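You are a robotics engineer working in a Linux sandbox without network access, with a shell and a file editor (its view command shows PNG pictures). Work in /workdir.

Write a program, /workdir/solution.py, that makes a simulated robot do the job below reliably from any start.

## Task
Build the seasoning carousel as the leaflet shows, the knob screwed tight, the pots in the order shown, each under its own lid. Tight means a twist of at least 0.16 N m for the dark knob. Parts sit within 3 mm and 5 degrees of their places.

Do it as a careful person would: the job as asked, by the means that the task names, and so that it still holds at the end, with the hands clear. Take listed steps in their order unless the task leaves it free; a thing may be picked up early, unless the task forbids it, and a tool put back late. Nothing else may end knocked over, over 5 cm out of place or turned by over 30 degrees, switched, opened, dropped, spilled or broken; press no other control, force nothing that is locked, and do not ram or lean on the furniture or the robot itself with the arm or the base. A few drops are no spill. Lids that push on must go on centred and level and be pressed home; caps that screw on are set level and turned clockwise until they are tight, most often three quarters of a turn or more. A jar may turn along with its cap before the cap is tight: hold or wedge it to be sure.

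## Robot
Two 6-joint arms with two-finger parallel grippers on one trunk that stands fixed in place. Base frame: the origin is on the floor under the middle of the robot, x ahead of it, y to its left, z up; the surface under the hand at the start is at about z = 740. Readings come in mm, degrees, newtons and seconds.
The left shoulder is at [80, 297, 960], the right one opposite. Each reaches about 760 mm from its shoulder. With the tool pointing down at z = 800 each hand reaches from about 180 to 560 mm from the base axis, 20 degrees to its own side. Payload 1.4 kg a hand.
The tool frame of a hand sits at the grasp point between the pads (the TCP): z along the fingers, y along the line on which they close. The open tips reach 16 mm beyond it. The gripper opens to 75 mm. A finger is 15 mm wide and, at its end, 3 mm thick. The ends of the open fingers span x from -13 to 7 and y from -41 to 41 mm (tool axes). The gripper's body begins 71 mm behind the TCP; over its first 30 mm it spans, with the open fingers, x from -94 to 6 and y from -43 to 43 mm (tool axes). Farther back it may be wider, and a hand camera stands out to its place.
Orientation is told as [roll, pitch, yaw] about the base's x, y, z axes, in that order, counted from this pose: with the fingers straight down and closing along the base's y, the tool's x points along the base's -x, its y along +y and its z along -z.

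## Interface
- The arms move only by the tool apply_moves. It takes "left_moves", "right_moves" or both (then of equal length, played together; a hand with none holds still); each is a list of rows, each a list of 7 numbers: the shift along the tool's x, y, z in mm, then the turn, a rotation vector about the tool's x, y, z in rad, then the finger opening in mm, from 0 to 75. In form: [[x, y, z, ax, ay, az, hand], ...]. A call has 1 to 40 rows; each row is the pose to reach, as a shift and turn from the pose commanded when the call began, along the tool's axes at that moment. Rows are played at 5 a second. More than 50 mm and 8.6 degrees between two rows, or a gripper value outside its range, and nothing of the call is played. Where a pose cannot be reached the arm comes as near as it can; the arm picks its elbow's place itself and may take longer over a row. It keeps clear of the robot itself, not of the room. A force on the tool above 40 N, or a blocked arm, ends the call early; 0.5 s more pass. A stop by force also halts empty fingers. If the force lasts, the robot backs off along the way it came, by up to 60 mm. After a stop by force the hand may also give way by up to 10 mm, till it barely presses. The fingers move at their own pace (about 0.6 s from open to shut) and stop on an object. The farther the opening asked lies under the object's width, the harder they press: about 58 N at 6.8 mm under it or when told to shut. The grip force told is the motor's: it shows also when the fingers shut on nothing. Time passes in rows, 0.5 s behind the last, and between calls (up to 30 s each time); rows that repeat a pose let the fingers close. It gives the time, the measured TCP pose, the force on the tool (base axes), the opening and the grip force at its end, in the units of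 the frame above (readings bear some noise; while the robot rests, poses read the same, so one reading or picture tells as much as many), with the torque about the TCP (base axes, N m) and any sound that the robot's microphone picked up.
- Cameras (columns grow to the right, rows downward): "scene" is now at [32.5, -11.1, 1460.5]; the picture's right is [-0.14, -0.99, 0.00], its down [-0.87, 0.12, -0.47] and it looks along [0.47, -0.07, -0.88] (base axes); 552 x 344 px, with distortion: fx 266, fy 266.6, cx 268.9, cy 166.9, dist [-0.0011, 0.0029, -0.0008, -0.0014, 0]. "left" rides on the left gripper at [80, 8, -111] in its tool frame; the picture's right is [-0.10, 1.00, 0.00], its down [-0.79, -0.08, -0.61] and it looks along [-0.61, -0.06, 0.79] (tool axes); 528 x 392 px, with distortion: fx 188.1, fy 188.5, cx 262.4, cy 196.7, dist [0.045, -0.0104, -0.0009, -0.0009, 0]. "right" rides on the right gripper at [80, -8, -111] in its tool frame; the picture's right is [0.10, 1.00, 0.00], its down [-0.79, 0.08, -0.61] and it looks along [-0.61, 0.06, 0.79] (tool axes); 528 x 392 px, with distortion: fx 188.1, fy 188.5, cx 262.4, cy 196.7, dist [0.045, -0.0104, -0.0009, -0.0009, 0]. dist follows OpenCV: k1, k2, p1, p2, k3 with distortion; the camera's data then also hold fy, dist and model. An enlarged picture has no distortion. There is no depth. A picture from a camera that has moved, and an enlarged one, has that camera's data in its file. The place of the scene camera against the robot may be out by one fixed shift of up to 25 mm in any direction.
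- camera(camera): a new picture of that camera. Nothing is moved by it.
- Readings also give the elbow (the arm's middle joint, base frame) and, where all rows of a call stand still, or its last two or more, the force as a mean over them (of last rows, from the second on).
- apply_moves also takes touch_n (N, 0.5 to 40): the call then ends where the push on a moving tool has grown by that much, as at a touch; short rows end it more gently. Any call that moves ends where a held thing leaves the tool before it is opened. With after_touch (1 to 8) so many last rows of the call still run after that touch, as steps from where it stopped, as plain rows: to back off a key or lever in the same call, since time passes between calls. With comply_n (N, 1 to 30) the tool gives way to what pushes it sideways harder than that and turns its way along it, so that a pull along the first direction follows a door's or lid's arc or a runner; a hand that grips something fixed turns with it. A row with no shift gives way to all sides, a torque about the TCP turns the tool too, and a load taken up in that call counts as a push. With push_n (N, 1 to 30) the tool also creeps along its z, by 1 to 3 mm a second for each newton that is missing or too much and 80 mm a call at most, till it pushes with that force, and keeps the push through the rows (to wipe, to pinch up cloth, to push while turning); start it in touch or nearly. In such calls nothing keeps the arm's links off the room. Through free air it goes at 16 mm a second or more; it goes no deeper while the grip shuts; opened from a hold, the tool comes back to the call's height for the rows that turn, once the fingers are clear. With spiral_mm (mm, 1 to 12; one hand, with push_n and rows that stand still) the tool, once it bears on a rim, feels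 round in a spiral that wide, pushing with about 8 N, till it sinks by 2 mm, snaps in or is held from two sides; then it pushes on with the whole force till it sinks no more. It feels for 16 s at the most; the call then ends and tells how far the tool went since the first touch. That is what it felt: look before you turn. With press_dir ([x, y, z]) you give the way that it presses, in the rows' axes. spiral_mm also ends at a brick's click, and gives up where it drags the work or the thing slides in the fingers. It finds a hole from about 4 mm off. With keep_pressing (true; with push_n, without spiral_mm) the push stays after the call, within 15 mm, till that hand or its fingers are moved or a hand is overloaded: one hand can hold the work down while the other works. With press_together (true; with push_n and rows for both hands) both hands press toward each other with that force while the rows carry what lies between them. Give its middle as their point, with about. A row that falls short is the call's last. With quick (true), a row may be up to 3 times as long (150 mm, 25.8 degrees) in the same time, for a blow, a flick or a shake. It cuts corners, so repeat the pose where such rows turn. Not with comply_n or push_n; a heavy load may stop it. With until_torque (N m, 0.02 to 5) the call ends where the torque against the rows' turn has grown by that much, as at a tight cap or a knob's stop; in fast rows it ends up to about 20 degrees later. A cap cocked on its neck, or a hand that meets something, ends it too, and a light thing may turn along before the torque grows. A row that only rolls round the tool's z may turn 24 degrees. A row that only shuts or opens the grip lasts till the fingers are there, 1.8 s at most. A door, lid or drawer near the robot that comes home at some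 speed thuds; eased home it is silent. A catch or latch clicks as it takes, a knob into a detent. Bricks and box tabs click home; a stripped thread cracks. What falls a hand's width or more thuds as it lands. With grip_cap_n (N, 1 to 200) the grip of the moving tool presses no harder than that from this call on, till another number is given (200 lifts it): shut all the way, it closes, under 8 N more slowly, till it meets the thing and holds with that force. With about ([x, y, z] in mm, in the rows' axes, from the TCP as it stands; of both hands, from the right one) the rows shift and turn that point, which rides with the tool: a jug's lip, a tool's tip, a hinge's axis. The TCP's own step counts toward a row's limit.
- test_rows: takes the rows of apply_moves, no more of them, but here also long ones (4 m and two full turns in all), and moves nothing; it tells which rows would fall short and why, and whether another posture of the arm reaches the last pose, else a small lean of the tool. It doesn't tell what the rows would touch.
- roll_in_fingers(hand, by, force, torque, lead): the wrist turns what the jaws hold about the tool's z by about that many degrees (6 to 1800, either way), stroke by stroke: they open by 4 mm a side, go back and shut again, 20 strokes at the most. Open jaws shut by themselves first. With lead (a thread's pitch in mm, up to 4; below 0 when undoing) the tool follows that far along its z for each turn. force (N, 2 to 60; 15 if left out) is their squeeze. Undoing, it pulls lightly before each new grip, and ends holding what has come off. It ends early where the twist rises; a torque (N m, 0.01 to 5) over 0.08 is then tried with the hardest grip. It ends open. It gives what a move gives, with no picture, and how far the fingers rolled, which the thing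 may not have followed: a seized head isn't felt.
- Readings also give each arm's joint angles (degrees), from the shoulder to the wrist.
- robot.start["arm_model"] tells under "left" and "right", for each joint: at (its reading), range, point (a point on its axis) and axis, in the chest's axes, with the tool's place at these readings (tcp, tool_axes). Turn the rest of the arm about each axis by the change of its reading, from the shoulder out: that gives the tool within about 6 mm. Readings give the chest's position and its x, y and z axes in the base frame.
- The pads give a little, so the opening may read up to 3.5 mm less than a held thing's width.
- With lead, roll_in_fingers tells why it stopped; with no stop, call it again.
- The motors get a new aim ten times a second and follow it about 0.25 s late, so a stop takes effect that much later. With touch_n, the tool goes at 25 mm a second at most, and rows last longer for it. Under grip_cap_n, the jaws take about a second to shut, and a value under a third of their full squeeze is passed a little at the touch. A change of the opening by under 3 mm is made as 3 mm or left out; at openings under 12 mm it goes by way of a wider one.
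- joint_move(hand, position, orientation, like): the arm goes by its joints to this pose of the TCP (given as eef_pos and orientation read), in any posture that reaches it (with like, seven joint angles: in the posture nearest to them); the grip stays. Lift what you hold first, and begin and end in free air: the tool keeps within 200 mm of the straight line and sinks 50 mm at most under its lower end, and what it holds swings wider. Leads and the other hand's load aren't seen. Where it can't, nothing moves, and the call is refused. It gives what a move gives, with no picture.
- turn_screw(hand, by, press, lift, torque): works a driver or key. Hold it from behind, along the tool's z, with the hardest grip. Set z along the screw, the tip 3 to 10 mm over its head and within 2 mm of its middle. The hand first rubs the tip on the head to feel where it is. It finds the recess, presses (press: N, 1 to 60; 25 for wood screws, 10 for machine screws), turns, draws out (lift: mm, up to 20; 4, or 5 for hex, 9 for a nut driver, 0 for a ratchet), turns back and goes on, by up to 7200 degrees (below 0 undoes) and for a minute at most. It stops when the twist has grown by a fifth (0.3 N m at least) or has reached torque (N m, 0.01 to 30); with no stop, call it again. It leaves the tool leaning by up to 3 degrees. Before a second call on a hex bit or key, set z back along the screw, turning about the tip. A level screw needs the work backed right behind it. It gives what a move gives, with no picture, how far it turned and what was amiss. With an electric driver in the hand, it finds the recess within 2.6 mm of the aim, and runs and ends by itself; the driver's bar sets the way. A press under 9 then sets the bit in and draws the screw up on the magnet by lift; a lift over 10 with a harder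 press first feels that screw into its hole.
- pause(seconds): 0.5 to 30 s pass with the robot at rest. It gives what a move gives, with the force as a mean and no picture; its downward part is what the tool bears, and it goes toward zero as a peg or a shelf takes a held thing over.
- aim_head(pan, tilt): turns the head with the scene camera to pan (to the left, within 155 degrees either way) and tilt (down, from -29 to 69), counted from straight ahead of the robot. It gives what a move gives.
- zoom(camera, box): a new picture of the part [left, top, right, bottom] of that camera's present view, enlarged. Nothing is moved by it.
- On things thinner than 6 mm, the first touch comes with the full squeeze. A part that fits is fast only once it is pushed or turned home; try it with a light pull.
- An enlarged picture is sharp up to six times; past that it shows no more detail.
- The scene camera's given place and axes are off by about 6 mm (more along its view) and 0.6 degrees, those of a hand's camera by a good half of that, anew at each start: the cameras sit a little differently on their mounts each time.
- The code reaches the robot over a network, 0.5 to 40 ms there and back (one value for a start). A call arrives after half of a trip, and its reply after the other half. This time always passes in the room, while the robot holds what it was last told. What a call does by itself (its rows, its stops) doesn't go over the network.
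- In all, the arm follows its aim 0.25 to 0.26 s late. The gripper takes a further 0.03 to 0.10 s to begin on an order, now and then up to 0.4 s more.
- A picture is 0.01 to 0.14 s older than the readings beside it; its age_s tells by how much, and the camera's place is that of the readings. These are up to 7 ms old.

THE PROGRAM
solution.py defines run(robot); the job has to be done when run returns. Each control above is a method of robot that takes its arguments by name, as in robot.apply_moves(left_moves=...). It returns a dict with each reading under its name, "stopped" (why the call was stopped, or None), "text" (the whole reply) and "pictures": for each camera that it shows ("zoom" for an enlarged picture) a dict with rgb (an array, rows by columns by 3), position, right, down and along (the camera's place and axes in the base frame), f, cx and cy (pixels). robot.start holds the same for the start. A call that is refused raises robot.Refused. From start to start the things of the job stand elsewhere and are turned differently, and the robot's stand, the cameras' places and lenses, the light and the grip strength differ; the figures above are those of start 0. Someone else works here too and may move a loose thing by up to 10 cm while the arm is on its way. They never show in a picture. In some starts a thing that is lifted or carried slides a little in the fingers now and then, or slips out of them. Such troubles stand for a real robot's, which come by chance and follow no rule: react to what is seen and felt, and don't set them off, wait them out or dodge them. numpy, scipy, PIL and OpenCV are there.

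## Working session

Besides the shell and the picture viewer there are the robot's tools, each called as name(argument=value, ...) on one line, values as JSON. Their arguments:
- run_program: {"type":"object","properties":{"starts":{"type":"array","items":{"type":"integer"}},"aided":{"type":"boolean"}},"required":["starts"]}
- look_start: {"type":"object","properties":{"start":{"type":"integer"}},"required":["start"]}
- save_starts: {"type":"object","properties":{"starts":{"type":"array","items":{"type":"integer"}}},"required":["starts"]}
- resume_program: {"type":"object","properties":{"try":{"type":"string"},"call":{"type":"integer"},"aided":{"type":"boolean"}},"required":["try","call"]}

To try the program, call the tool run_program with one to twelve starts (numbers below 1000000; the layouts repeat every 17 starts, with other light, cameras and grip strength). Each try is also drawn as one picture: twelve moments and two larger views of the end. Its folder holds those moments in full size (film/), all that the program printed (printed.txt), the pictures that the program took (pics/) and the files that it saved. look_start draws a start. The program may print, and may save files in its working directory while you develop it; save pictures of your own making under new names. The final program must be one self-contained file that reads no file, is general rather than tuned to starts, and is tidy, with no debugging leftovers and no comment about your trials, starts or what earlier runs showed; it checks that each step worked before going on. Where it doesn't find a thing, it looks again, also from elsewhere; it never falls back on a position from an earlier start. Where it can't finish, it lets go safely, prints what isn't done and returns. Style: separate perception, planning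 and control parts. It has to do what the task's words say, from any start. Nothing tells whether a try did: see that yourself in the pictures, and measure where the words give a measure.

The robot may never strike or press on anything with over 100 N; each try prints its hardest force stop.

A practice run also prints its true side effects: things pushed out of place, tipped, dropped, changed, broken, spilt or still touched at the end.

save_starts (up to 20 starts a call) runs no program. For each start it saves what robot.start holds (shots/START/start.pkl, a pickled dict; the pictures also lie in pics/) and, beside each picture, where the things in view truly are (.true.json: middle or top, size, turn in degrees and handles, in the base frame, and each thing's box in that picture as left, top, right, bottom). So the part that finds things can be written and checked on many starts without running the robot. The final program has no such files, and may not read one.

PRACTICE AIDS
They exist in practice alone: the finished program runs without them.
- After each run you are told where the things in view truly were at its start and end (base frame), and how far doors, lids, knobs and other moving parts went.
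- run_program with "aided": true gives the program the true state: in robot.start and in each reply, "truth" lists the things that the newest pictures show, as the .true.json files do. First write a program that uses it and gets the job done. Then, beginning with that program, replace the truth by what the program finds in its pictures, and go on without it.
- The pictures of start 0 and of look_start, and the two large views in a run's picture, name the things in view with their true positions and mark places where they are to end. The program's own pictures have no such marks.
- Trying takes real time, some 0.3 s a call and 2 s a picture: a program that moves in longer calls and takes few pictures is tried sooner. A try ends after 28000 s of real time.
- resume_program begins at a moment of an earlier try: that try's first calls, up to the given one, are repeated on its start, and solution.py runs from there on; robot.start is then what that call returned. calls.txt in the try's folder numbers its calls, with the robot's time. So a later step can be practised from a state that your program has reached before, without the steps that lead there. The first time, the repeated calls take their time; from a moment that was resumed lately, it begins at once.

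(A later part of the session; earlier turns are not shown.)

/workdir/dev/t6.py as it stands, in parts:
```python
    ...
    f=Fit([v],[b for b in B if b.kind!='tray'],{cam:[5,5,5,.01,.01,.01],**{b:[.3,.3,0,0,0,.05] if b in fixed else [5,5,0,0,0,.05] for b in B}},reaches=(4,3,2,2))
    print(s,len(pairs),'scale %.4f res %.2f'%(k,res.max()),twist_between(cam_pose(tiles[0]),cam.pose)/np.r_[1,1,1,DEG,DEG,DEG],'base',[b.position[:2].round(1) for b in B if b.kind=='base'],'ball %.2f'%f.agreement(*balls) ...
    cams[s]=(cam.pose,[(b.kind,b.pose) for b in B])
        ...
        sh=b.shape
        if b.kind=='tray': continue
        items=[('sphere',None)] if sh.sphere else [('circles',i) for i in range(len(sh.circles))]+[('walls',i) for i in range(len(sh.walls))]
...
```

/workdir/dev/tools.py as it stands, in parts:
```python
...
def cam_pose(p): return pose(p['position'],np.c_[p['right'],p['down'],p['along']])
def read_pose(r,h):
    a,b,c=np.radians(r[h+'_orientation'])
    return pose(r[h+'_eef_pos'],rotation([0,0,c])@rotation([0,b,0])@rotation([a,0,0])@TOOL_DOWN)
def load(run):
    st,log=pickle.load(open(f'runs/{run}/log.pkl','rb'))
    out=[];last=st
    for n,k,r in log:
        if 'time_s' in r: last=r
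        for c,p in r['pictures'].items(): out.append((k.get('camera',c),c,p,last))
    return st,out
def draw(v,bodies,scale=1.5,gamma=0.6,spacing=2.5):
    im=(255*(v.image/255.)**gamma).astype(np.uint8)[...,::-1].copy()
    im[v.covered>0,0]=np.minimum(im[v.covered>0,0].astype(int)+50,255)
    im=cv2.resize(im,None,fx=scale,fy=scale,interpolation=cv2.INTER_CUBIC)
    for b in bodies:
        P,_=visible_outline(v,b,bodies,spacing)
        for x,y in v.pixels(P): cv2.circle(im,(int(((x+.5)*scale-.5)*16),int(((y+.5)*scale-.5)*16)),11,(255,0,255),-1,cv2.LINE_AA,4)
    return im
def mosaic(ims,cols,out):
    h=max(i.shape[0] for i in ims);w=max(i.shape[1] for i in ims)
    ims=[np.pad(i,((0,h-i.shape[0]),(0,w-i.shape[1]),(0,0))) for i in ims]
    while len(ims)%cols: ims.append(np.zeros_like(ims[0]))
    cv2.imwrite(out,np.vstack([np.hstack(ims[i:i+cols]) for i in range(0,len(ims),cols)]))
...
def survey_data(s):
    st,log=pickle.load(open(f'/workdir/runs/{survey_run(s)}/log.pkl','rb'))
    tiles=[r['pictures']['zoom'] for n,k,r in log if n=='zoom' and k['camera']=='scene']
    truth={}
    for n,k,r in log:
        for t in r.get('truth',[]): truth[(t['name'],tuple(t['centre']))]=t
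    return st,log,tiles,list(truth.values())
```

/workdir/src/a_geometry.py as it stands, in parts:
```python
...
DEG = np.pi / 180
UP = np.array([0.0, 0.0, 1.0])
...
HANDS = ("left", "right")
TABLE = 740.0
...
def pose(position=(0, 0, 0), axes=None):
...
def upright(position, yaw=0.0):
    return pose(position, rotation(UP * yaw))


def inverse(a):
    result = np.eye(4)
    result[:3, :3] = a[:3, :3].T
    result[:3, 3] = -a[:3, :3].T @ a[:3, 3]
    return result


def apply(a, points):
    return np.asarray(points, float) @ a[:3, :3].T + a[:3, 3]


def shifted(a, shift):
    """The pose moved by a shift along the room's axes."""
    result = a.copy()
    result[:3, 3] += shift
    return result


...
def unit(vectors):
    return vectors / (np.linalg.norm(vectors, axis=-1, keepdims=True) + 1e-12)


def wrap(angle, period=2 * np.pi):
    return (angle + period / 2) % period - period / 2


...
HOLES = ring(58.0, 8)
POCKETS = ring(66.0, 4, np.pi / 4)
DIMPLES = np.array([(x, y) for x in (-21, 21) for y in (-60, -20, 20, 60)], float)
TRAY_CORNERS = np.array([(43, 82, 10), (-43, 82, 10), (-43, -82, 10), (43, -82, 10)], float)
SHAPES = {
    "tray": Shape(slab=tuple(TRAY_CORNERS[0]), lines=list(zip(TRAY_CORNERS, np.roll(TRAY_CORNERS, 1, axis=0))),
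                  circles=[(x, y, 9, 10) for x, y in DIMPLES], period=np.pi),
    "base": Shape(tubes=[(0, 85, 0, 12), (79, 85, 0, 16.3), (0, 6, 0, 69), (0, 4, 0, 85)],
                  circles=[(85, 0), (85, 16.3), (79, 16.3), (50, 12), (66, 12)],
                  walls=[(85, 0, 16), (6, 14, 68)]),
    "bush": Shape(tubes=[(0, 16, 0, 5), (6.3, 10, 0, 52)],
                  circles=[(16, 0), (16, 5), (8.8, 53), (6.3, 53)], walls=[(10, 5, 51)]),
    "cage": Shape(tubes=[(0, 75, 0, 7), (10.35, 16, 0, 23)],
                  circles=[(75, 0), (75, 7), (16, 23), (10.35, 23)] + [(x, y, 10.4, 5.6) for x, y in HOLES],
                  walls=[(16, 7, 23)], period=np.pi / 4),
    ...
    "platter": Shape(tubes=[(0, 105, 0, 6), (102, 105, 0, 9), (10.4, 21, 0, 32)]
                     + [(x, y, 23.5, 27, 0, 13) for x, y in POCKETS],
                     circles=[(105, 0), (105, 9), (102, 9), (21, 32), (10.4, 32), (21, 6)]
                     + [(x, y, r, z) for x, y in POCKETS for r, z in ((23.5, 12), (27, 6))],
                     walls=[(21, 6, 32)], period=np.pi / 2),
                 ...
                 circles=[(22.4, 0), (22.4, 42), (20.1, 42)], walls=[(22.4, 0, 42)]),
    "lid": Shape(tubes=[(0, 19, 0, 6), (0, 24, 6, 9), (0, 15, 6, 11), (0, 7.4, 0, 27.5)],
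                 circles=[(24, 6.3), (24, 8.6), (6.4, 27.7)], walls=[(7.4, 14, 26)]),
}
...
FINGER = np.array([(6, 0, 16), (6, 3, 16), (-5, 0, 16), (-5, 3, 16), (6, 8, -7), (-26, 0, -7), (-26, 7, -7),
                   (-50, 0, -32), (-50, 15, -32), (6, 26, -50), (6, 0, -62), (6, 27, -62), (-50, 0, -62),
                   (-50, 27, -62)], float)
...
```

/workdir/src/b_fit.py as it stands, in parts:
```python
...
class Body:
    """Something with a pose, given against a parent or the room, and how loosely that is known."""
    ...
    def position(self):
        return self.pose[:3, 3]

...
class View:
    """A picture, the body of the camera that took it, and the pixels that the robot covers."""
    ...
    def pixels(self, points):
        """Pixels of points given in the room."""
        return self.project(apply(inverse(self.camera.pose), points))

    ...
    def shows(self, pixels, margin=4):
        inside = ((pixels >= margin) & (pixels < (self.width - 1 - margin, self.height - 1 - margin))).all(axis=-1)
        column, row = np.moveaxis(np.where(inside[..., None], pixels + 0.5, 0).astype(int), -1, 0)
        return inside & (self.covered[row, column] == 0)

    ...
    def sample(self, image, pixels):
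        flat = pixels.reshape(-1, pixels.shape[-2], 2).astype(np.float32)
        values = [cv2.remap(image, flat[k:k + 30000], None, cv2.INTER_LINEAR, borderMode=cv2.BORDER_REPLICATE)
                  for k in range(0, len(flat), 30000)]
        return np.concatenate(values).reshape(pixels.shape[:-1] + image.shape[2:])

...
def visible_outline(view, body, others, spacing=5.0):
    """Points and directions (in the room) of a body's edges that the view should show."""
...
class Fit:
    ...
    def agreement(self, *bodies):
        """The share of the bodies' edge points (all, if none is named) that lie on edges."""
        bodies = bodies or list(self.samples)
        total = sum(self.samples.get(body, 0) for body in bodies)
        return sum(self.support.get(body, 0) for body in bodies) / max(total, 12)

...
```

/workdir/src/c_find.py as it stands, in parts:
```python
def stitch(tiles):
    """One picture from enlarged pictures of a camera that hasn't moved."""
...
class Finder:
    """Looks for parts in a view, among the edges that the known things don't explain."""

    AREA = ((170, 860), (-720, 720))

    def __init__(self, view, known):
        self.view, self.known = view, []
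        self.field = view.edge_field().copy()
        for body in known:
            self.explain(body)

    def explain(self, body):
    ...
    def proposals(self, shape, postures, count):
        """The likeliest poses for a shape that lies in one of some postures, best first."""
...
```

View /workdir/pics/a.png

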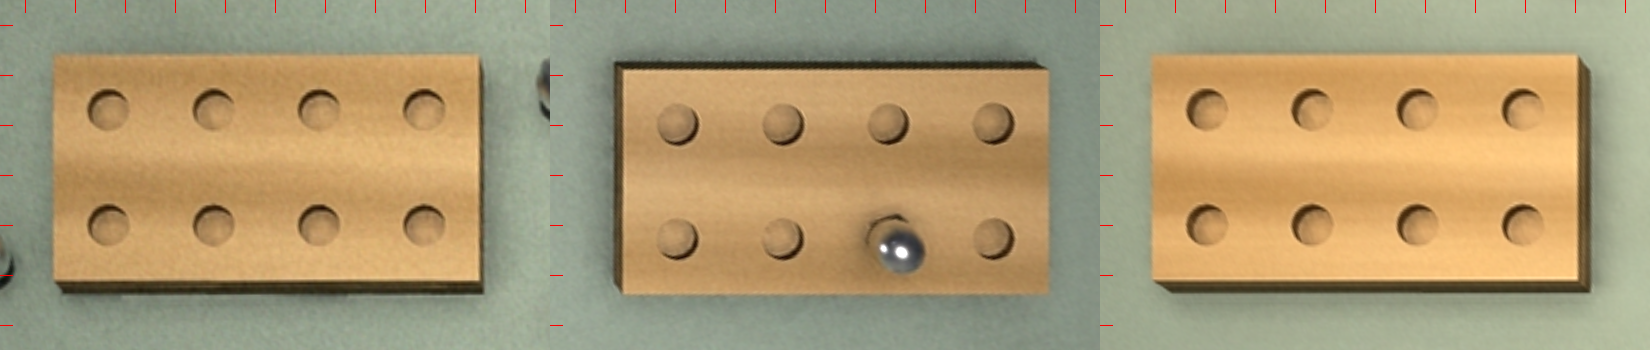

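```bash
cd /workdir; python - <<'E'
s=open('src/a_geometry.py').read()
s=s.replace('''for x in (-21, 21) for y in (-60, -20, 20, 60)]''','''for x in (-23, 23) for y in (-63, -21, 21, 63)]''')
s=s.replace('''[(43, 82, 10), (-43, 82, 10), (-43, -82, 10), (43, -82, 10)]''','''[(45, 85, 8), (-45, 85, 8), (-45, -85, 8), (45, -85, 8)]''')
s=s.replace('(x, y, 9, 10) for x, y in DIMPLES','(x, y, 8.3, 8) for x, y in DIMPLES')
s=s.replace('circles=[(85, 0), (85, 16.3), (79, 16.3), (50, 12), (66, 12)]','circles=[(85, 0), (84.3, 17), (79, 16.7), (50, 12), (66, 12)]').replace('(79, 85, 0, 16.3)','(79, 85, 0, 17)')
s=s.replace('circles=[(24, 6.3), (24, 8.6), (6.4, 27.7)]','circles=[(24, 8.3), (6.3, 27.7)]').replace('(0, 19, 0, 6), (0, 24, 6, 9), (0, 15, 6, 11)','(0, 19.5, 0, 8), (0, 24, 7, 9), (0, 15, 7, 12)')
s=s.replace('((23.5, 12), (27, 6))','((24.4, 10.9), (27.1, 6))').replace('(105, 0), (105, 9)','(104.6, 0.5), (105, 9)')
open('src/a_geometry.py','w').write(s)
E
cat > dev/t8.py <<'E'
from tools import *
maps=pickle.load(open('dev/truemaps.pkl','rb'));A={}
for s,(cp,bs) in maps.items():
    st,log,tiles,truth=survey_data(s);cam=Body(cp);v=View(stitch(tiles),cam)
    g=np.stack(np.meshgrid(np.arange(250,800,20),np.arange(-450,450,20),[TABLE]),-1).reshape(1,-1,3)
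    tab=np.median(v.sample(v.image,v.pixels(g))[0],axis=0)
    if s<22: print(s,tab)
    for k,p in bs:
        b=Body(p,kind=k);P,_=visible_outline(v,b,[],2)
        m=np.zeros((v.height,v.width),np.uint8);cv2.fillConvexPoly(m,cv2.convexHull(v.pixels(P).round().astype(np.int32)),1);m=cv2.erode(m,np.ones((3,3)))
        c=(v.image[m>0]+3)/(tab+3)*[.86,1,.86]
        hsv=cv2.cvtColor(c[None].astype(np.float32),cv2.COLOR_RGB2HSV)[0]
        name=k
        for t in truth:
            if np.linalg.norm(p[:2,3]-t['centre'][:2])<5: name=t['name']
        sat=(hsv[:,1]>.4)&(hsv[:,2]>.12)
        top=hsv[np.argsort(-hsv[:,1]*(hsv[:,2]>.12))[:len(hsv)//8]]
        hue=np.angle(np.exp(1j*top[:,0]*DEG).mean())/DEG
        A.setdefault(name,[]).append([sat.mean(),hue%360 if 'blue' in name else hue,top[:,1].mean(),np.median(hsv[:,2]),np.median(hsv[:,1]),np.percentile(hsv[:,2],98)/np.median(hsv[:,2])])
print('coloured share, hue, top sat, value, sat, peak')
for k,a in A.items(): a=np.array(a);print('%-12s'%k,len(a),a.min(0),a.max(0))
E
OMP_NUM_THREADS=1 python dev/t8.py
```

```text
17 [107.8  113.07 100.43]
18 [119.56 123.62 107.98]
19 [106.21 112.25  97.72]
20 [132.21 136.94 114.05]
21 [103.51 108.62  94.2 ]
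coloured share, hue, top sat, value, sat, peak
gold platter 17 [ 0.99 42.11  0.82  1.01  0.66  1.13] [ 1.   45.69  0.87  1.14  0.7   1.16]
base         17 [  0.   138.16   0.13   0.45   0.07   2.29] [  0.   156.06   0.16   0.48   0.09   2.52]
ball cage    17 [ 0.   80.13  0.18  1.33  0.13  1.03] [ 0.01 99.63  0.22  1.63  0.15  1.13]
tray         17 [ 0.32 41.16  0.46  1.09  0.38  1.11] [ 0.89 46.44  0.55  1.18  0.43  1.14]
pot          16 [ 0.23 50.03  0.63  0.75  0.07  1.82] [ 0.54 53.61  0.77  0.87  0.53  2.26]
red pot      17 [0.11 4.43 0.53 0.65 0.07 2.09] [ 0.53 12.35  0.8   0.81  0.5   2.53]
blue pot     17 [  0.07 211.26   0.43   0.63   0.07   2.15] [  0.53 220.18   0.65   0.87   0.47   2.63]
green pot    17 [  0.05 131.55   0.38   0.61   0.07   2.09] [  0.51 137.87   0.55   0.87   0.42   2.77]
red lid      17 [0.86 2.92 0.78 0.89 0.71 1.14] [1.   4.38 0.83 1.16 0.74 1.99]
green lid    17 [  0.8  135.96   0.59   0.72   0.52   1.23] [  0.98 140.77   0.66   0.98   0.59   2.58]
lid          29 [   0.86 -139.73    0.72    0.84    0.65    1.12] [ 1.   51.33  0.88  1.45  0.8   2.28]
brass bush   17 [ 0.6  37.55  0.81  0.55  0.56  1.39] [ 0.99 46.97  0.91  0.98  0.75  2.23]
knob         17 [ 0.39 37.55  0.71  0.19  0.23  4.13] [ 0.53 45.22  0.78  0.38  0.46  8.28]
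steel ball   136 [   0.   -179.89    0.17    0.64    0.13    1.67] [  0.15 178.36   0.44   0.95   0.17   3.43]
blue lid     5 [  0.84 220.55   0.72   0.92   0.65   1.16] [  0.99 221.12   0.75   1.08   0.67   2.15]
yellow pot   1 [ 0.48 51.95  0.77  0.78  0.33  2.02] [ 0.48 51.95  0.77  0.78  0.33  2.02]
```

```bash
cd /workdir; cat >> src/c_find.py <<'E'

    def find(self, wanted, postures):
        """Places as many as can be found of some parts of one kind, and returns these."""
        kind, shape = wanted[0].kind, wanted[0].shape
        candidates = []
        for score, place in self.proposals(shape, postures, len(wanted) + (4 if shape.radius < 30 else 0)):
            trial = Body(place, kind=kind)
            if shape.radius < 30:
                fit = Fit([self.view], [trial], {trial: resting_spread(place, 3.0)}, self.known, reaches=(4, 3, 2))
                look = self.palette.look(trial, self.known)
                if fit.agreement() < 0.55 or score < 0.45 or not look.suits(kind):
                    continue
                score, trial.colour = score + fit.agreement(), look.colour
            elif score < 0.6:
                continue
            candidates.append((score, trial))
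        found = []
        for _, trial in sorted(candidates, key=lambda entry: -entry[0]):
            for body in wanted:
                if body not in found and body.colour in (None, trial.colour):
                    body.parent, body.local = None, trial.local
                    found.append(body)
                    self.explain(body)
                    break
        return found


def resting_spread(place, sideways, turn=0.05, height=0.0):
    """The covariance, along its own axes, of a thing that can only slide and turn on what it lies on."""
    own = np.kron(np.eye(2), place[:3, :3].T)
    return own @ np.diag(np.square([sideways, sideways, height, 0, 0, turn])) @ own.T


HUES = {"red": 5.0, "yellow": 47.0, "green": 137.0, "blue": 218.0}


class Look:
    """The colours within a part's outline: hue in degrees, saturation, and brightness against the table."""

    def __init__(self, pixels):
        hue, saturation, brightness = pixels.T
        saturation = saturation * (brightness > 0.12)
        strongest = hue[np.argsort(-saturation)[:len(hue) // 8 + 1]]
        mean = np.angle(np.exp(1j * strongest * DEG).mean()) / DEG
        self.colour = min(HUES, key=lambda name: abs(wrap(HUES[name] - mean, 360)))
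        self.coloured = (saturation > 0.4).mean()
        self.brightness = np.median(brightness)
        self.glint = np.percentile(brightness, 98) / self.brightness

    def suits(self, kind):
        return {"pot": self.brightness > 0.35 and self.coloured > 0.02,
                "lid": self.brightness > 0.35 and self.coloured > 0.5,
                "bush": self.brightness > 0.3 and self.coloured > 0.4 and self.colour == "yellow",
                "knob": self.brightness < 0.55,
                "ball": self.coloured < 0.45 and self.glint > 1.35}[kind]


class Palette:
    """A view's colours, with the light's cast taken out by way of the table's known tint."""

    def __init__(self, view):
        self.view = view
        spots = np.stack(np.meshgrid(np.arange(250, 800, 15), np.arange(-450, 450, 15), [TABLE]), -1)
        pixels = view.pixels(spots.reshape(-1, 3))
        table = np.median(view.sample(view.image, pixels[view.shows(pixels)]), axis=0)
        balanced = (view.image + 3) / (table + 3) * np.array([0.86, 1.0, 0.86], np.float32)
        self.hsv = cv2.cvtColor(balanced, cv2.COLOR_RGB2HSV)

    def look(self, body, others):
        points, _ = visible_outline(self.view, body, others, 2.0)
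        inside = np.zeros(self.hsv.shape[:2], np.uint8)
        if len(points) > 2:
            cv2.fillConvexPoly(inside, cv2.convexHull(np.round(self.view.pixels(points)).astype(np.int32)), 1)
        inside = cv2.erode(inside, np.ones((3, 3), np.uint8)) > 0
        return Look(self.hsv[inside] if inside.any() else np.ones((1, 3)))

    def blobs(self, colour, rows):
        """Middles and radii of the patches of one colour in the picture's top rows."""
        hue, saturation, brightness = np.moveaxis(self.hsv[:rows], -1, 0)
        mask = (np.abs(wrap(hue - HUES[colour], 360)) < (20 if colour == "red" else 35)) \
            & (saturation > 0.35) & (brightness > 0.12)
        mask = cv2.morphologyEx(mask.astype(np.uint8), cv2.MORPH_CLOSE, np.ones((3, 3), np.uint8))
        _, _, stats, middles = cv2.connectedComponentsWithStats(mask)
        return [(complex(x, -y), np.sqrt(area / np.pi)) for (x, y), area in zip(middles[1:], stats[1:, 4]) if area > 40]


def read_leaflet(view):
    """The direction from the spindle to each colour's pot, as the leaflet's view from above shows it.

    There the red, green and blue pots are three corners of a square; yellow takes the fourth.
    """
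    palette, names = Palette(view), ("red", "green", "blue")
    rows = int(view.pixels(np.array([850.0, 0.0, TABLE]))[1])
    best, order = 0.2, None
    for trio in itertools.product(*(palette.blobs(name, rows) for name in names)):
        spots, radii = (np.array(column) for column in zip(*trio))
        for corner in range(3):
            a, b = spots[corner - 1] - spots[corner], spots[corner - 2] - spots[corner]
            misfit = min(abs(a - 1j * b), abs(a + 1j * b)) / (abs(a) + 1) + np.abs(radii / (abs(a) + 1) - 0.26).max()
            if misfit < best:
                rays = np.append(spots, spots[corner] + a + b) - (spots[corner] + (a + b) / 2)
                best, order = misfit, dict(zip(names + ("yellow",), np.angle(rays) - np.pi / 2))
    return order


class World:
    """What is known of the things on the table, in a frame whose floor is the table's top."""

    def __init__(self):
        def part(kind, name=None, colour=None):
            return Body(None, name=name or kind, kind=kind, colour=colour)
        self.platter, self.base, self.cage, self.tray = map(part, ("platter", "base", "cage", "tray"))
        self.pots = {colour: part("pot", f"{colour} pot", colour) for colour in HUES}
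        self.lids = {colour: part("lid", f"{colour} lid", colour) for colour in HUES}
        self.bush, self.knob = part("bush"), part("knob")
        self.balls = [part("ball", f"ball {k + 1}") for k in range(len(HOLES))]
        self.all = [self.platter, self.base, self.cage, self.tray, *self.pots.values(), *self.lids.values(),
                    self.bush, self.knob, *self.balls]

    @property
    def things(self):
        return [body for body in self.all if body.local is not None]

    @property
    def missing(self):
        return [body for body in self.all if body.local is None]

    @staticmethod
    def forget(body):
        body.parent = body.local = None

    def update(self, view, camera_spread):
        """Sets the camera and the loose things right by a view, and looks for what is missing."""
        def settle(reaches):
            loose = {body: resting_spread(body.pose, 30.0 if first else 1.0, 0.08)
                     for body in self.things if body.parent is None and (first or body is not self.base)}
            return Fit([view], self.things, {view.camera: camera_spread, **loose}, reaches=reaches)

        first = not self.things
        if not first:
            fit = settle((12, 8, 5, 3, 2))
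            for body in self.things:
                if body.parent is None and body is not self.base and fit.samples.get(body, 0) >= 10 \
                        and fit.agreement(body) < 0.45:
                    self.forget(body)
        finder = Finder(view, self.things)
        for kind, group in itertools.groupby(self.missing, key=lambda body: body.kind):
            shape = SHAPES[kind]
            yaws = np.arange(0, shape.period, 10 * DEG) if shape.period else [0.0]
            if finder.find(list(group), [upright((0, 0, 0), yaw) for yaw in yaws]) and shape.radius > 30:
                settle((9, 6, 4, 3, 2))
                finder = Finder(view, self.things)
        settle((3, 2, 2))
E
python - <<'E'
s=open('/workdir/src/c_find.py').read()
s=s.replace('''        self.view, self.known = view, []
''','''        self.view, self.palette, self.known = view, Palette(view), []
''')
open('/workdir/src/c_find.py','w').write(s)
E
cat > dev/t9.py <<'E'
from tools import *
true=pickle.load(open('dev/truemaps.pkl','rb'));out={}
for s in map(int,sys.argv[2:]):
    st,log,tiles,truth=survey_data(s);cam=Body(cam_pose(tiles[0]));v=View(stitch(tiles),cam)
    t=time.time();W=World();W.update(v,[13,13,18,.012,.012,.012]);o=read_leaflet(v)
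    M=true[s][0]@inverse(cam.pose);err=[]
    for x in truth:
        c=[b for b in W.things if b.kind==x['name'].split()[-1] and (b.colour is None or b.name==x['name'])]
        err.append(min([np.linalg.norm(apply(M,b.position)[:2]-x['centre'][:2]) for b in c]+[99]))
    print(s,'%.1fs'%(time.time()-t),[b.name for b in W.missing],'err %.1f'%max(err),truth[np.argmax(err)]['name'],'dz %.1f'%(cam.position[2]-true[s][0][2,3]),o and {k[0]:round(wrap(a)/DEG) for k,a in o.items()})
    out[s]=(cam.pose,W)
pickle.dump({s:(c,[(b.name,b.kind,b.colour,b.pose) for b in W.things]) for s,(c,W) in out.items()},open(sys.argv[1],'wb'))
E
export OMP_NUM_THREADS=1 OPENBLAS_NUM_THREADS=1; python dev/t9.py dev/map_a.pkl 17 18 19 20 21 22 23 24 25 > /tmp/a.txt & python dev/t9.py dev/map_b.pkl 26 27 28 29 30 31 32 33 > /tmp/b.txt; wait; cat /tmp/a.txt /tmp/b.txt | tr -d "'"
```

```text
17 15.1s [] err 99.0 steel ball dz -0.2 {r: -45, g: 45, b: 135, y: -135}
18 14.5s [ball 8] err 99.0 steel ball dz -0.3 {r: -47, g: 42, b: 133, y: -138}
19 17.0s [ball 8] err 99.0 steel ball dz 0.4 {r: -46, g: 42, b: 134, y: -138}
20 16.8s [ball 8] err 99.0 steel ball dz -0.8 {r: -46, g: 43, b: 134, y: -137}
21 16.8s [] err 99.0 steel ball dz 0.6 {r: -45, g: 45, b: 135, y: -135}
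22 14.9s [] err 99.0 steel ball dz -0.4 {r: -46, g: 43, b: 134, y: -137}
23 15.1s [] err 94.0 steel ball dz -0.5 {r: -48, g: 41, b: 132, y: -139}
24 16.4s [] err 99.0 steel ball dz -0.8 {r: -48, g: 41, b: 132, y: -139}
25 15.1s [tray] err 99.0 steel ball dz 0.1 {r: -46, g: 43, b: 134, y: -137}
26 13.4s [] err 99.0 steel ball dz -0.2 {r: -46, g: 43, b: 134, y: -137}
27 15.3s [] err 99.0 steel ball dz 0.3 {r: -48, g: 40, b: 132, y: -140}
28 18.9s [ball 8] err 99.0 steel ball dz 0.3 {r: -46, g: 43, b: 134, y: -137}
29 15.3s [] err 99.0 steel ball dz -0.0 {r: -46, g: 44, b: 134, y: -136}
30 16.6s [] err 99.0 steel ball dz 0.1 {r: -42, g: 47, b: 138, y: -133}
31 16.1s [ball 8] err 99.0 steel ball dz 0.1 {r: -47, g: 43, b: 133, y: -137}
32 15.0s [] err 81.4 steel ball dz 0.6 {r: -46, g: 46, b: 134, y: -134}
33 16.2s [] err 99.0 steel ball dz 1.5 {r: -43, g: 46, b: 137, y: -134}
```

```bash
cd /workdir; cat > dev/t10.py <<'E'
from tools import *
M={**pickle.load(open('dev/map_a.pkl','rb')),**pickle.load(open('dev/map_b.pkl','rb'))}
ims=[]
for s in map(int,sys.argv[1:]):
    st,log,tiles,truth=survey_data(s);cam=Body(M[s][0]);v=View(stitch(tiles),cam)
    B=[Body(p,name=n,kind=k) for n,k,c,p in M[s][1]]
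    F=Finder(v,[b for b in B if b.kind!='ball'])
    for a,p in F.proposals(SHAPES['ball'],[np.eye(4)],14):
        b=Body(p,kind='ball');f=Fit([v],[b],{b:resting_spread(p,3.)},F.known,reaches=(4,3,2));l=F.palette.look(b,F.known)
        print(b.position.round(),'%.2f %.2f %.2f %.2f'%(a,f.agreement(),l.coloured,l.glint),'T' if min(np.linalg.norm(b.position[:2]-t['centre'][:2]) for t in truth)<25 else '')
    ims.append(draw(v,B,.8)[200:,200:1100])
mosaic(ims,2,'pics/a.png')
E
OMP_NUM_THREADS=1 python dev/t10.py 17 18
```

```text
[850. -45. 740.] 0.88 0.57 0.75 1.15 
[849. -76. 740.] 0.83 0.71 1.00 1.24 
[615. 100. 747.] 0.78 0.71 0.00 1.86 
[631. 143. 747.] 0.75 0.57 0.00 1.88 
[640.  62. 747.] 0.74 0.50 0.00 1.66 
[682.  50. 747.] 0.72 0.64 0.00 1.81 
[366. 344. 740.] 0.71 0.88 0.00 2.80 T
[268. 150. 740.] 0.70 0.88 0.00 2.87 T
[671. 163. 747.] 0.70 0.64 0.00 1.75 
[466. 190. 740.] 0.70 0.93 0.00 2.79 T
[353. 270. 740.] 0.69 0.85 0.00 2.73 T
[266.  89. 740.] 0.69 0.93 0.00 3.03 T
[581. 337. 740.] 0.67 0.96 0.00 2.80 T
[713. 151. 747.] 0.67 0.57 0.00 1.75 
[ 856. -105.  740.] 0.88 0.64 0.74 1.19 
[ 854. -137.  740.] 0.78 0.64 1.00 1.19 
[615. 180. 747.] 0.75 0.57 0.02 1.69 
[380.  24. 740.] 0.75 0.88 0.00 2.70 T
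[670. 120. 747.] 0.74 0.50 0.02 1.70 
[627. 138. 747.] 0.72 0.57 0.01 1.97 
[431. 141. 740.] 0.71 0.87 0.00 2.72 T
[633. 219. 747.] 0.71 0.47 0.02 2.08 
[759. 331. 740.] 0.70 0.93 0.00 2.74 T
[380. 145. 740.] 0.70 0.88 0.00 2.65 T
[348.  86. 740.] 0.68 0.99 0.00 2.63 T
[712. 135. 747.] 0.68 0.64 0.01 1.81 
[426. 101. 740.] 0.67 0.67 0.00 2.73 T
[500. 456. 740.] 0.67 0.90 0.00 2.95 T
```

View /workdir/pics/a.png

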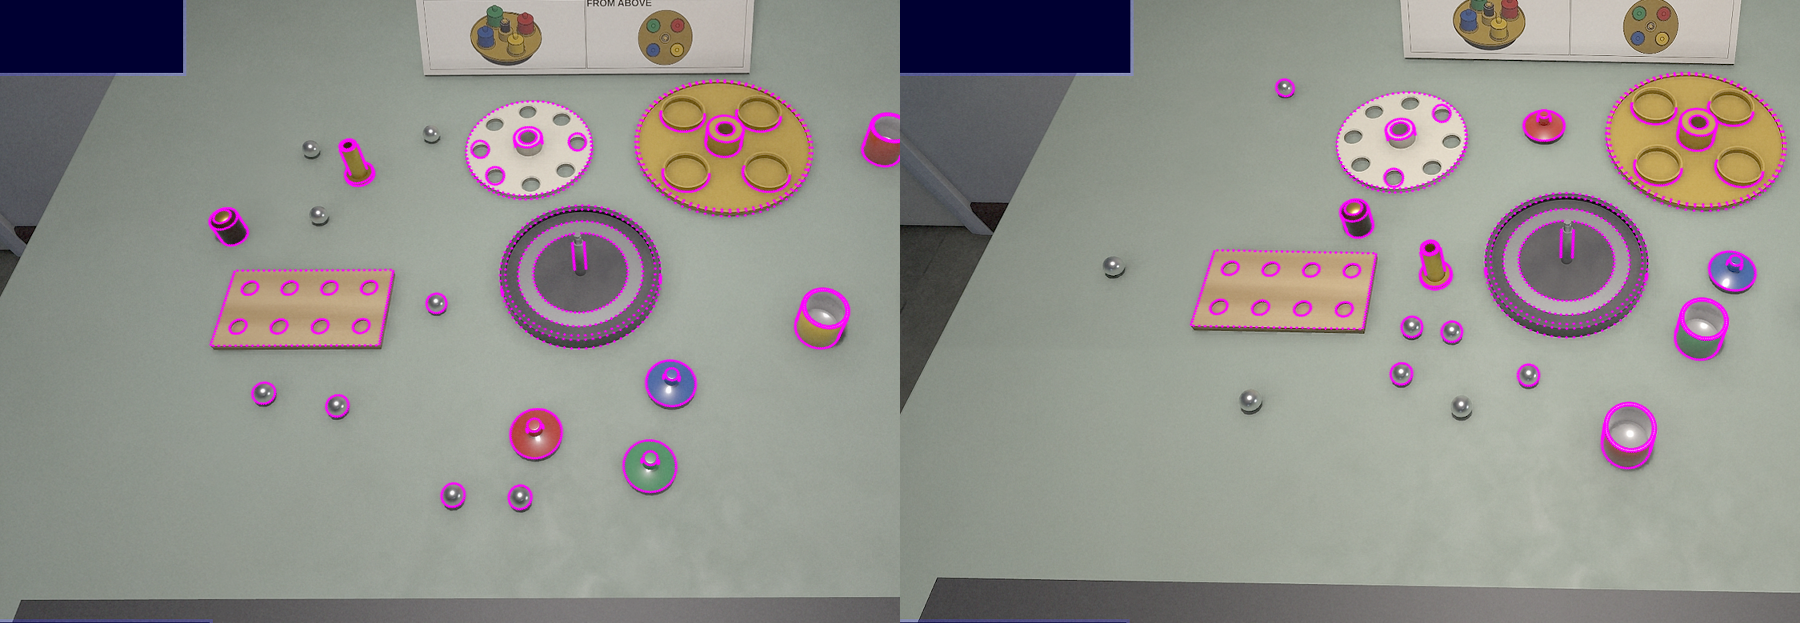

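```bash
cd /workdir; python - <<'E'
s=open('src/a_geometry.py').read()
s=s.replace('tubes=[(0, 75, 0, 7), (10.35, 16, 0, 23)]','tubes=[(0, 46, 0, 7), (0, 75, 0, 6), (70, 75, 0, 7), (10.35, 16, 0, 23)]')
s=s.replace('(x, y, 23.5, 27, 0, 13)','(x, y, 24, 27, 0, 12)').replace('((24.4, 10.9), (27.1, 6))','((24.4, 11.6), (27, 12), (27.1, 6))')
open('src/a_geometry.py','w').write(s)
s=open('src/c_find.py').read()
s=s.replace('''    def __init__(self, pixels):
        hue, saturation, brightness = pixels.T''','''    def __init__(self, pixels, depth):
        hue, saturation, brightness = pixels.T''')
s=s.replace('np.percentile(brightness, 98) / self.brightness','brightness[depth >= 0.45 * depth.max()].max() / self.brightness')
s=s.replace('''        inside = cv2.erode(inside, np.ones((3, 3), np.uint8)) > 0
        return Look(self.hsv[inside] if inside.any() else np.ones((1, 3)))''','''        depth = cv2.distanceTransform(inside, cv2.DIST_L2, 3)
        return Look(self.hsv[depth > 1], depth[depth > 1]) if depth.max() > 1 else None''')
s=s.replace('''score < 0.45 or not look.suits(kind)''','''score < 0.45 or not (look and look.suits(kind))''')
s=s.replace('len(wanted) + (4 if shape.radius < 30 else 0)','len(wanted) + (10 if shape.radius < 30 else 0)').replace('self.glint > 1.35','self.glint > 1.6').replace('shape.period, 10 * DEG','shape.period, 7.5 * DEG').replace('(170, 860)','(170, 835)')
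open('src/c_find.py','w').write(s)
E
export OMP_NUM_THREADS=1 OPENBLAS_NUM_THREADS=1; python dev/t9.py dev/map_a.pkl 17 18 19 20 21 22 23 24 25 > /tmp/a.txt & python dev/t9.py dev/map_b.pkl 26 27 28 29 30 31 32 33 > /tmp/b.txt; wait; cat /tmp/a.txt /tmp/b.txt | tr -d "'" | cut -c1-60
python - <<'E'
s=open('/workdir/dev/t6.py').read()
s=s.replace("for s,(cp,bs) in maps.items():\n","for s,(cp,bs) in maps.items():\n    bs=[(k,p) for n,k,c,p in bs]\n").replace("    print(s,len(pairs)","    if 0: print(s,len(pairs)").replace("if b.kind=='tray': continue","if b.kind not in ('tray','cage','platter','base'): continue")
open('/workdir/dev/t6.py','w').write(s)
E
python dev/t6.py
```

```text
17 26.5s [] err 1.1 red pot dz -0.5 {r: -45, g: 45, b: 135, 
18 26.1s [] err 1.0 steel ball dz -0.5 {r: -47, g: 42, b: 13
19 27.0s [] err 3.8 steel ball dz -0.1 {r: -46, g: 42, b: 13
20 25.3s [] err 1.2 steel ball dz -1.0 {r: -46, g: 43, b: 13
21 23.5s [] err 0.9 blue pot dz 0.6 {r: -45, g: 45, b: 135, 
22 22.4s [] err 1.3 steel ball dz -0.6 {r: -46, g: 43, b: 13
23 21.9s [] err 1.4 steel ball dz -0.6 {r: -48, g: 41, b: 13
24 20.5s [] err 1.1 red pot dz -0.8 {r: -48, g: 41, b: 132, 
25 22.4s [ball 8] err 99.0 steel ball dz -0.8 {r: -46, g: 43
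26 22.2s [] err 1.0 steel ball dz -0.4 {r: -46, g: 43, b: 13
27 24.3s [] err 1.2 red pot dz 0.2 {r: -48, g: 40, b: 132, y
28 24.2s [] err 0.9 blue pot dz 0.2 {r: -46, g: 43, b: 134, 
29 27.8s [] err 1.0 steel ball dz -0.3 {r: -46, g: 44, b: 13
30 23.8s [] err 0.9 steel ball dz -0.2 {r: -42, g: 47, b: 13
31 21.5s [] err 1.7 green lid dz -0.0 {r: -47, g: 43, b: 133
32 20.3s [] err 1.2 steel ball dz 0.2 {r: -46, g: 46, b: 134
33 22.0s [] err 3.7 steel ball dz 1.2 {r: -43, g: 46, b: 137
platter circles [104.6   0.5] 570 change [-0.31 -0.14] good 0.87
platter circles [105.   9.] 1224 change [-0.02  0.08] good 0.90
platter circles [102.   9.] 1224 change [0.13 0.04] good 0.81
platter circles [21. 32.] 942 change [-0.    0.24] good 0.96
platter circles [10.4 32. ] 461 change [-0.23  0.29] good 1.00
platter circles [21.  6.] 524 change [-0.29 -0.05] good 0.97
platter circles [24.4 11.6] 4388 change [ 0.27 -0.82] good 0.83
platter circles [27. 12.] 4836 change [-0.66  0.48] good 0.75
platter circles [27.1  6. ] 2615 change [0.05 0.  ] good 0.86
platter walls [21.  6. 32.] 362 change [-0.45] good 0.80
base circles [85.  0.] 584 change [-0.06 -0.11] good 0.97
base circles [84.3 17. ] 1224 change [-0.05  0.  ] good 0.81
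base circles [79.  16.7] 1224 change [-0.  0.] good 0.73
base circles [50. 12.] 1194 change [-0.13 -0.02] good 1.00
base circles [66. 12.] 1224 change [ 0.05 -0.02] good 1.00
base walls [85.  0. 16.] 238 change [-0.03] good 1.00
base walls [ 6. 14. 68.] 680 change [-0.06] good 0.79
cage circles [75.  0.] 611 change [-0.24 -0.29] good 0.84
cage circles [75.  7.] 1224 change [0.07 0.07] good 1.00
cage circles [16. 23.] 714 change [-0.09  0.02] good 0.73
cage circles [10.35 23.  ] 459 change [-0.16  0.12] good 1.00
cage circles [10.4  5.6] 3688 change [ 0.05 -0.08] good 1.00
cage walls [16.  7. 23.] 204 change [-0.07] good 0.61
tray circles [8.3 8. ] 19661 change [0.11 0.29] good 0.99
```

```bash
cd /workdir; cat > dev/t10.py <<'E'
from tools import *
M={**pickle.load(open('dev/map_a.pkl','rb')),**pickle.load(open('dev/map_b.pkl','rb'))}
true=pickle.load(open('dev/truemaps.pkl','rb'))
ims=[]
for s in map(int,sys.argv[1:]):
    st,log,tiles,truth=survey_data(s);cam=Body(M[s][0]);v=View(stitch(tiles),cam)
    B=[Body(p,name=n,kind=k) for n,k,c,p in M[s][1]]
    back=cam.pose@inverse(true[s][0]);big=draw(v,B,5,spacing=4,gamma=.8)
    for t in truth:
        if 'steel' in t['name']:
            x,y=(v.pixels(apply(back,t['centre']))*5).astype(int);ims.append(big[y-100:y+100,x-100:x+100])
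    F=Finder(v,[b for b in B if b.kind!='ball'])
    if s==25:
      for a,p in F.proposals(SHAPES['ball'],[np.eye(4)],14):
        b=Body(p,kind='ball');f=Fit([v],[b],{b:resting_spread(p,3.)},F.known,reaches=(4,3,2));l=F.palette.look(b,F.known)
        print(b.position.round(),'%.2f %.2f %.2f %.2f'%(a,f.agreement(),l.coloured,l.glint),'T' if min(np.linalg.norm(b.position[:2]-t['centre'][:2]) for t in truth)<25 else '')
mosaic(ims,8,'pics/a.png')
E
OMP_NUM_THREADS=1 python dev/t10.py 19 33 25
```

```text
[366.  54. 740.] 0.71 0.81 0.00 3.08 T
[550. 341. 740.] 0.66 0.94 0.00 3.31 T
[624. 293. 740.] 0.64 0.88 0.00 3.20 T
[278. 286. 740.] 0.64 0.79 0.00 3.36 T
[554. 287. 740.] 0.64 0.86 0.00 3.21 T
[ 371. -126.  740.] 0.63 0.91 0.00 3.00 T
[570. 171. 740.] 0.61 0.84 0.00 2.91 T
[453. 283. 748.] 0.39 0.80 0.20 3.10 T
[566. 620. 740.] 0.35 0.55 0.00 1.47 
[ 545. -624.  740.] 0.35 0.64 0.00 1.52 
[ 186. -500.  740.] 0.33 0.42 0.00 1.16 
[188. 498. 740.] 0.32 0.36 0.00 1.20 
[ 651. -189.  746.] 0.31 0.29 1.00 1.05 
[ 523. -623.  740.] 0.31 0.40 0.00 1.25 
```

View /workdir/pics/a.png

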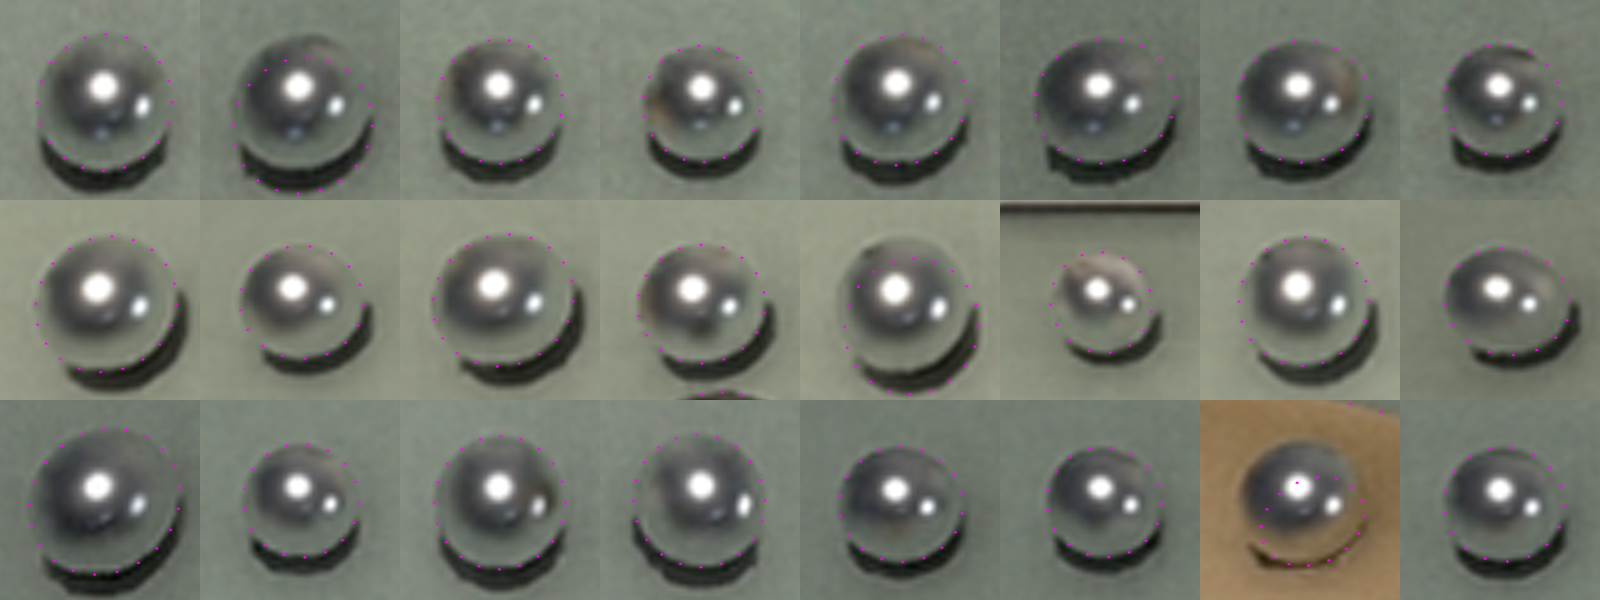

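```bash
cd /workdir; python - <<'E'
s=open('src/c_find.py').read()
s=s.replace('''                fit = Fit([self.view], [trial], {trial: resting_spread(place, 3.0)}, self.known, reaches=(4, 3, 2))
''','''                if shape.sphere:
                    centre_on_glint(self.view, trial)
                fit = Fit([self.view], [trial], {trial: resting_spread(place, 1.5)}, self.known, reaches=(3, 2, 2))
''').replace('or score < 0.45 or','or score < 0.3 or').replace('self.glint > 1.6','self.glint > 1.8')
s=s.replace('''def resting_spread(''','''def centre_on_glint(view, ball):
    """Slides a ball to where the glint of the light overhead says it is; its shadow misleads the edges."""
    middle = apply(ball.pose, UP * ball.shape.sphere)
    glint = middle + ball.shape.sphere * unit(UP + unit(view.camera.position - middle))
    steps = np.arange(-7, 7.1, 0.5)
    shifts = np.stack(np.meshgrid(steps, steps, [0.0]), -1)[:, :, 0]
    brightness = cv2.GaussianBlur(view.sample(view.image, view.pixels(glint + shifts)).sum(axis=2), (0, 0), 3)
    ball.local = shifted(ball.local, shifts.reshape(-1, 3)[brightness.argmax()])


def resting_spread(''')
open('src/c_find.py','w').write(s)
s=open('src/a_geometry.py').read()
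s=s.replace('((24.4, 11.6), (27, 12), (27.1, 6))','((24.65, 10.8), (26.35, 12.4), (27.1, 6))').replace('(x, y, 24, 27, 0, 12)','(x, y, 24.4, 27, 0, 12.3)').replace('(104.6, 0.5)','(104.3, 0.3)').replace('(21, 6)]','(20.8, 6)]').replace('(10.4, 32)','(10.2, 32)').replace('(10.35, 23)]','(10.2, 23)]').replace('(6.3, 53)','(6.1, 53)')
open('src/a_geometry.py','w').write(s)
E
export OMP_NUM_THREADS=1 OPENBLAS_NUM_THREADS=1; (python dev/t9.py dev/map_a.pkl 17 18 19 20 21 22 23 24 25 > /tmp/a.txt; python dev/t9.py dev/map_b.pkl 26 27 28 29 30 31 32 33 > /tmp/b.txt) &
cat > dev/t11.py <<'E'
from tools import *
ims=[]
for s in (17,23,30):
    st,log,tiles,truth=survey_data(s);last=st
    for n,k,r in log:
        if 'time_s' in r: last=r
        if n=='zoom' and k['camera'] in HANDS:
            h=k['camera'];p=r['pictures']['zoom'];rd=read_pose(last,h);w=last[h+'_grip_width']
            if h=='right' and w<50: continue
            v=View(p,Body(inverse(rd)@cam_pose(p)));im=draw(v,[],1,gamma=.5)
            for sd in(-1,1):
                for x,y in v.pixels(FINGER[:9]*[1,sd,1]+[0,sd*w/2,0]): cv2.circle(im,(int(x),int(y)),2,(0,0,255),-1)
            ims.append(im);print(w,v.camera.position,end=';')
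mosaic(ims,3,'pics/a.png')
E
python dev/t11.py
```

```text
74.9 [  79.68    8.93 -110.93];24.8 [  79.45    8.18 -110.93];74.9 [  80.08   -8.32 -109.69];75.2 [  80.94    7.75 -111.23];25.2 [  81.13    7.82 -111.05];75.2 [  80.43   -7.24 -109.93];74.9 [  81.4     8.41 -111.12];25.0 [  81.1     8.77 -111.12];74.9 [  80.07   -7.13 -109.5 ];
```

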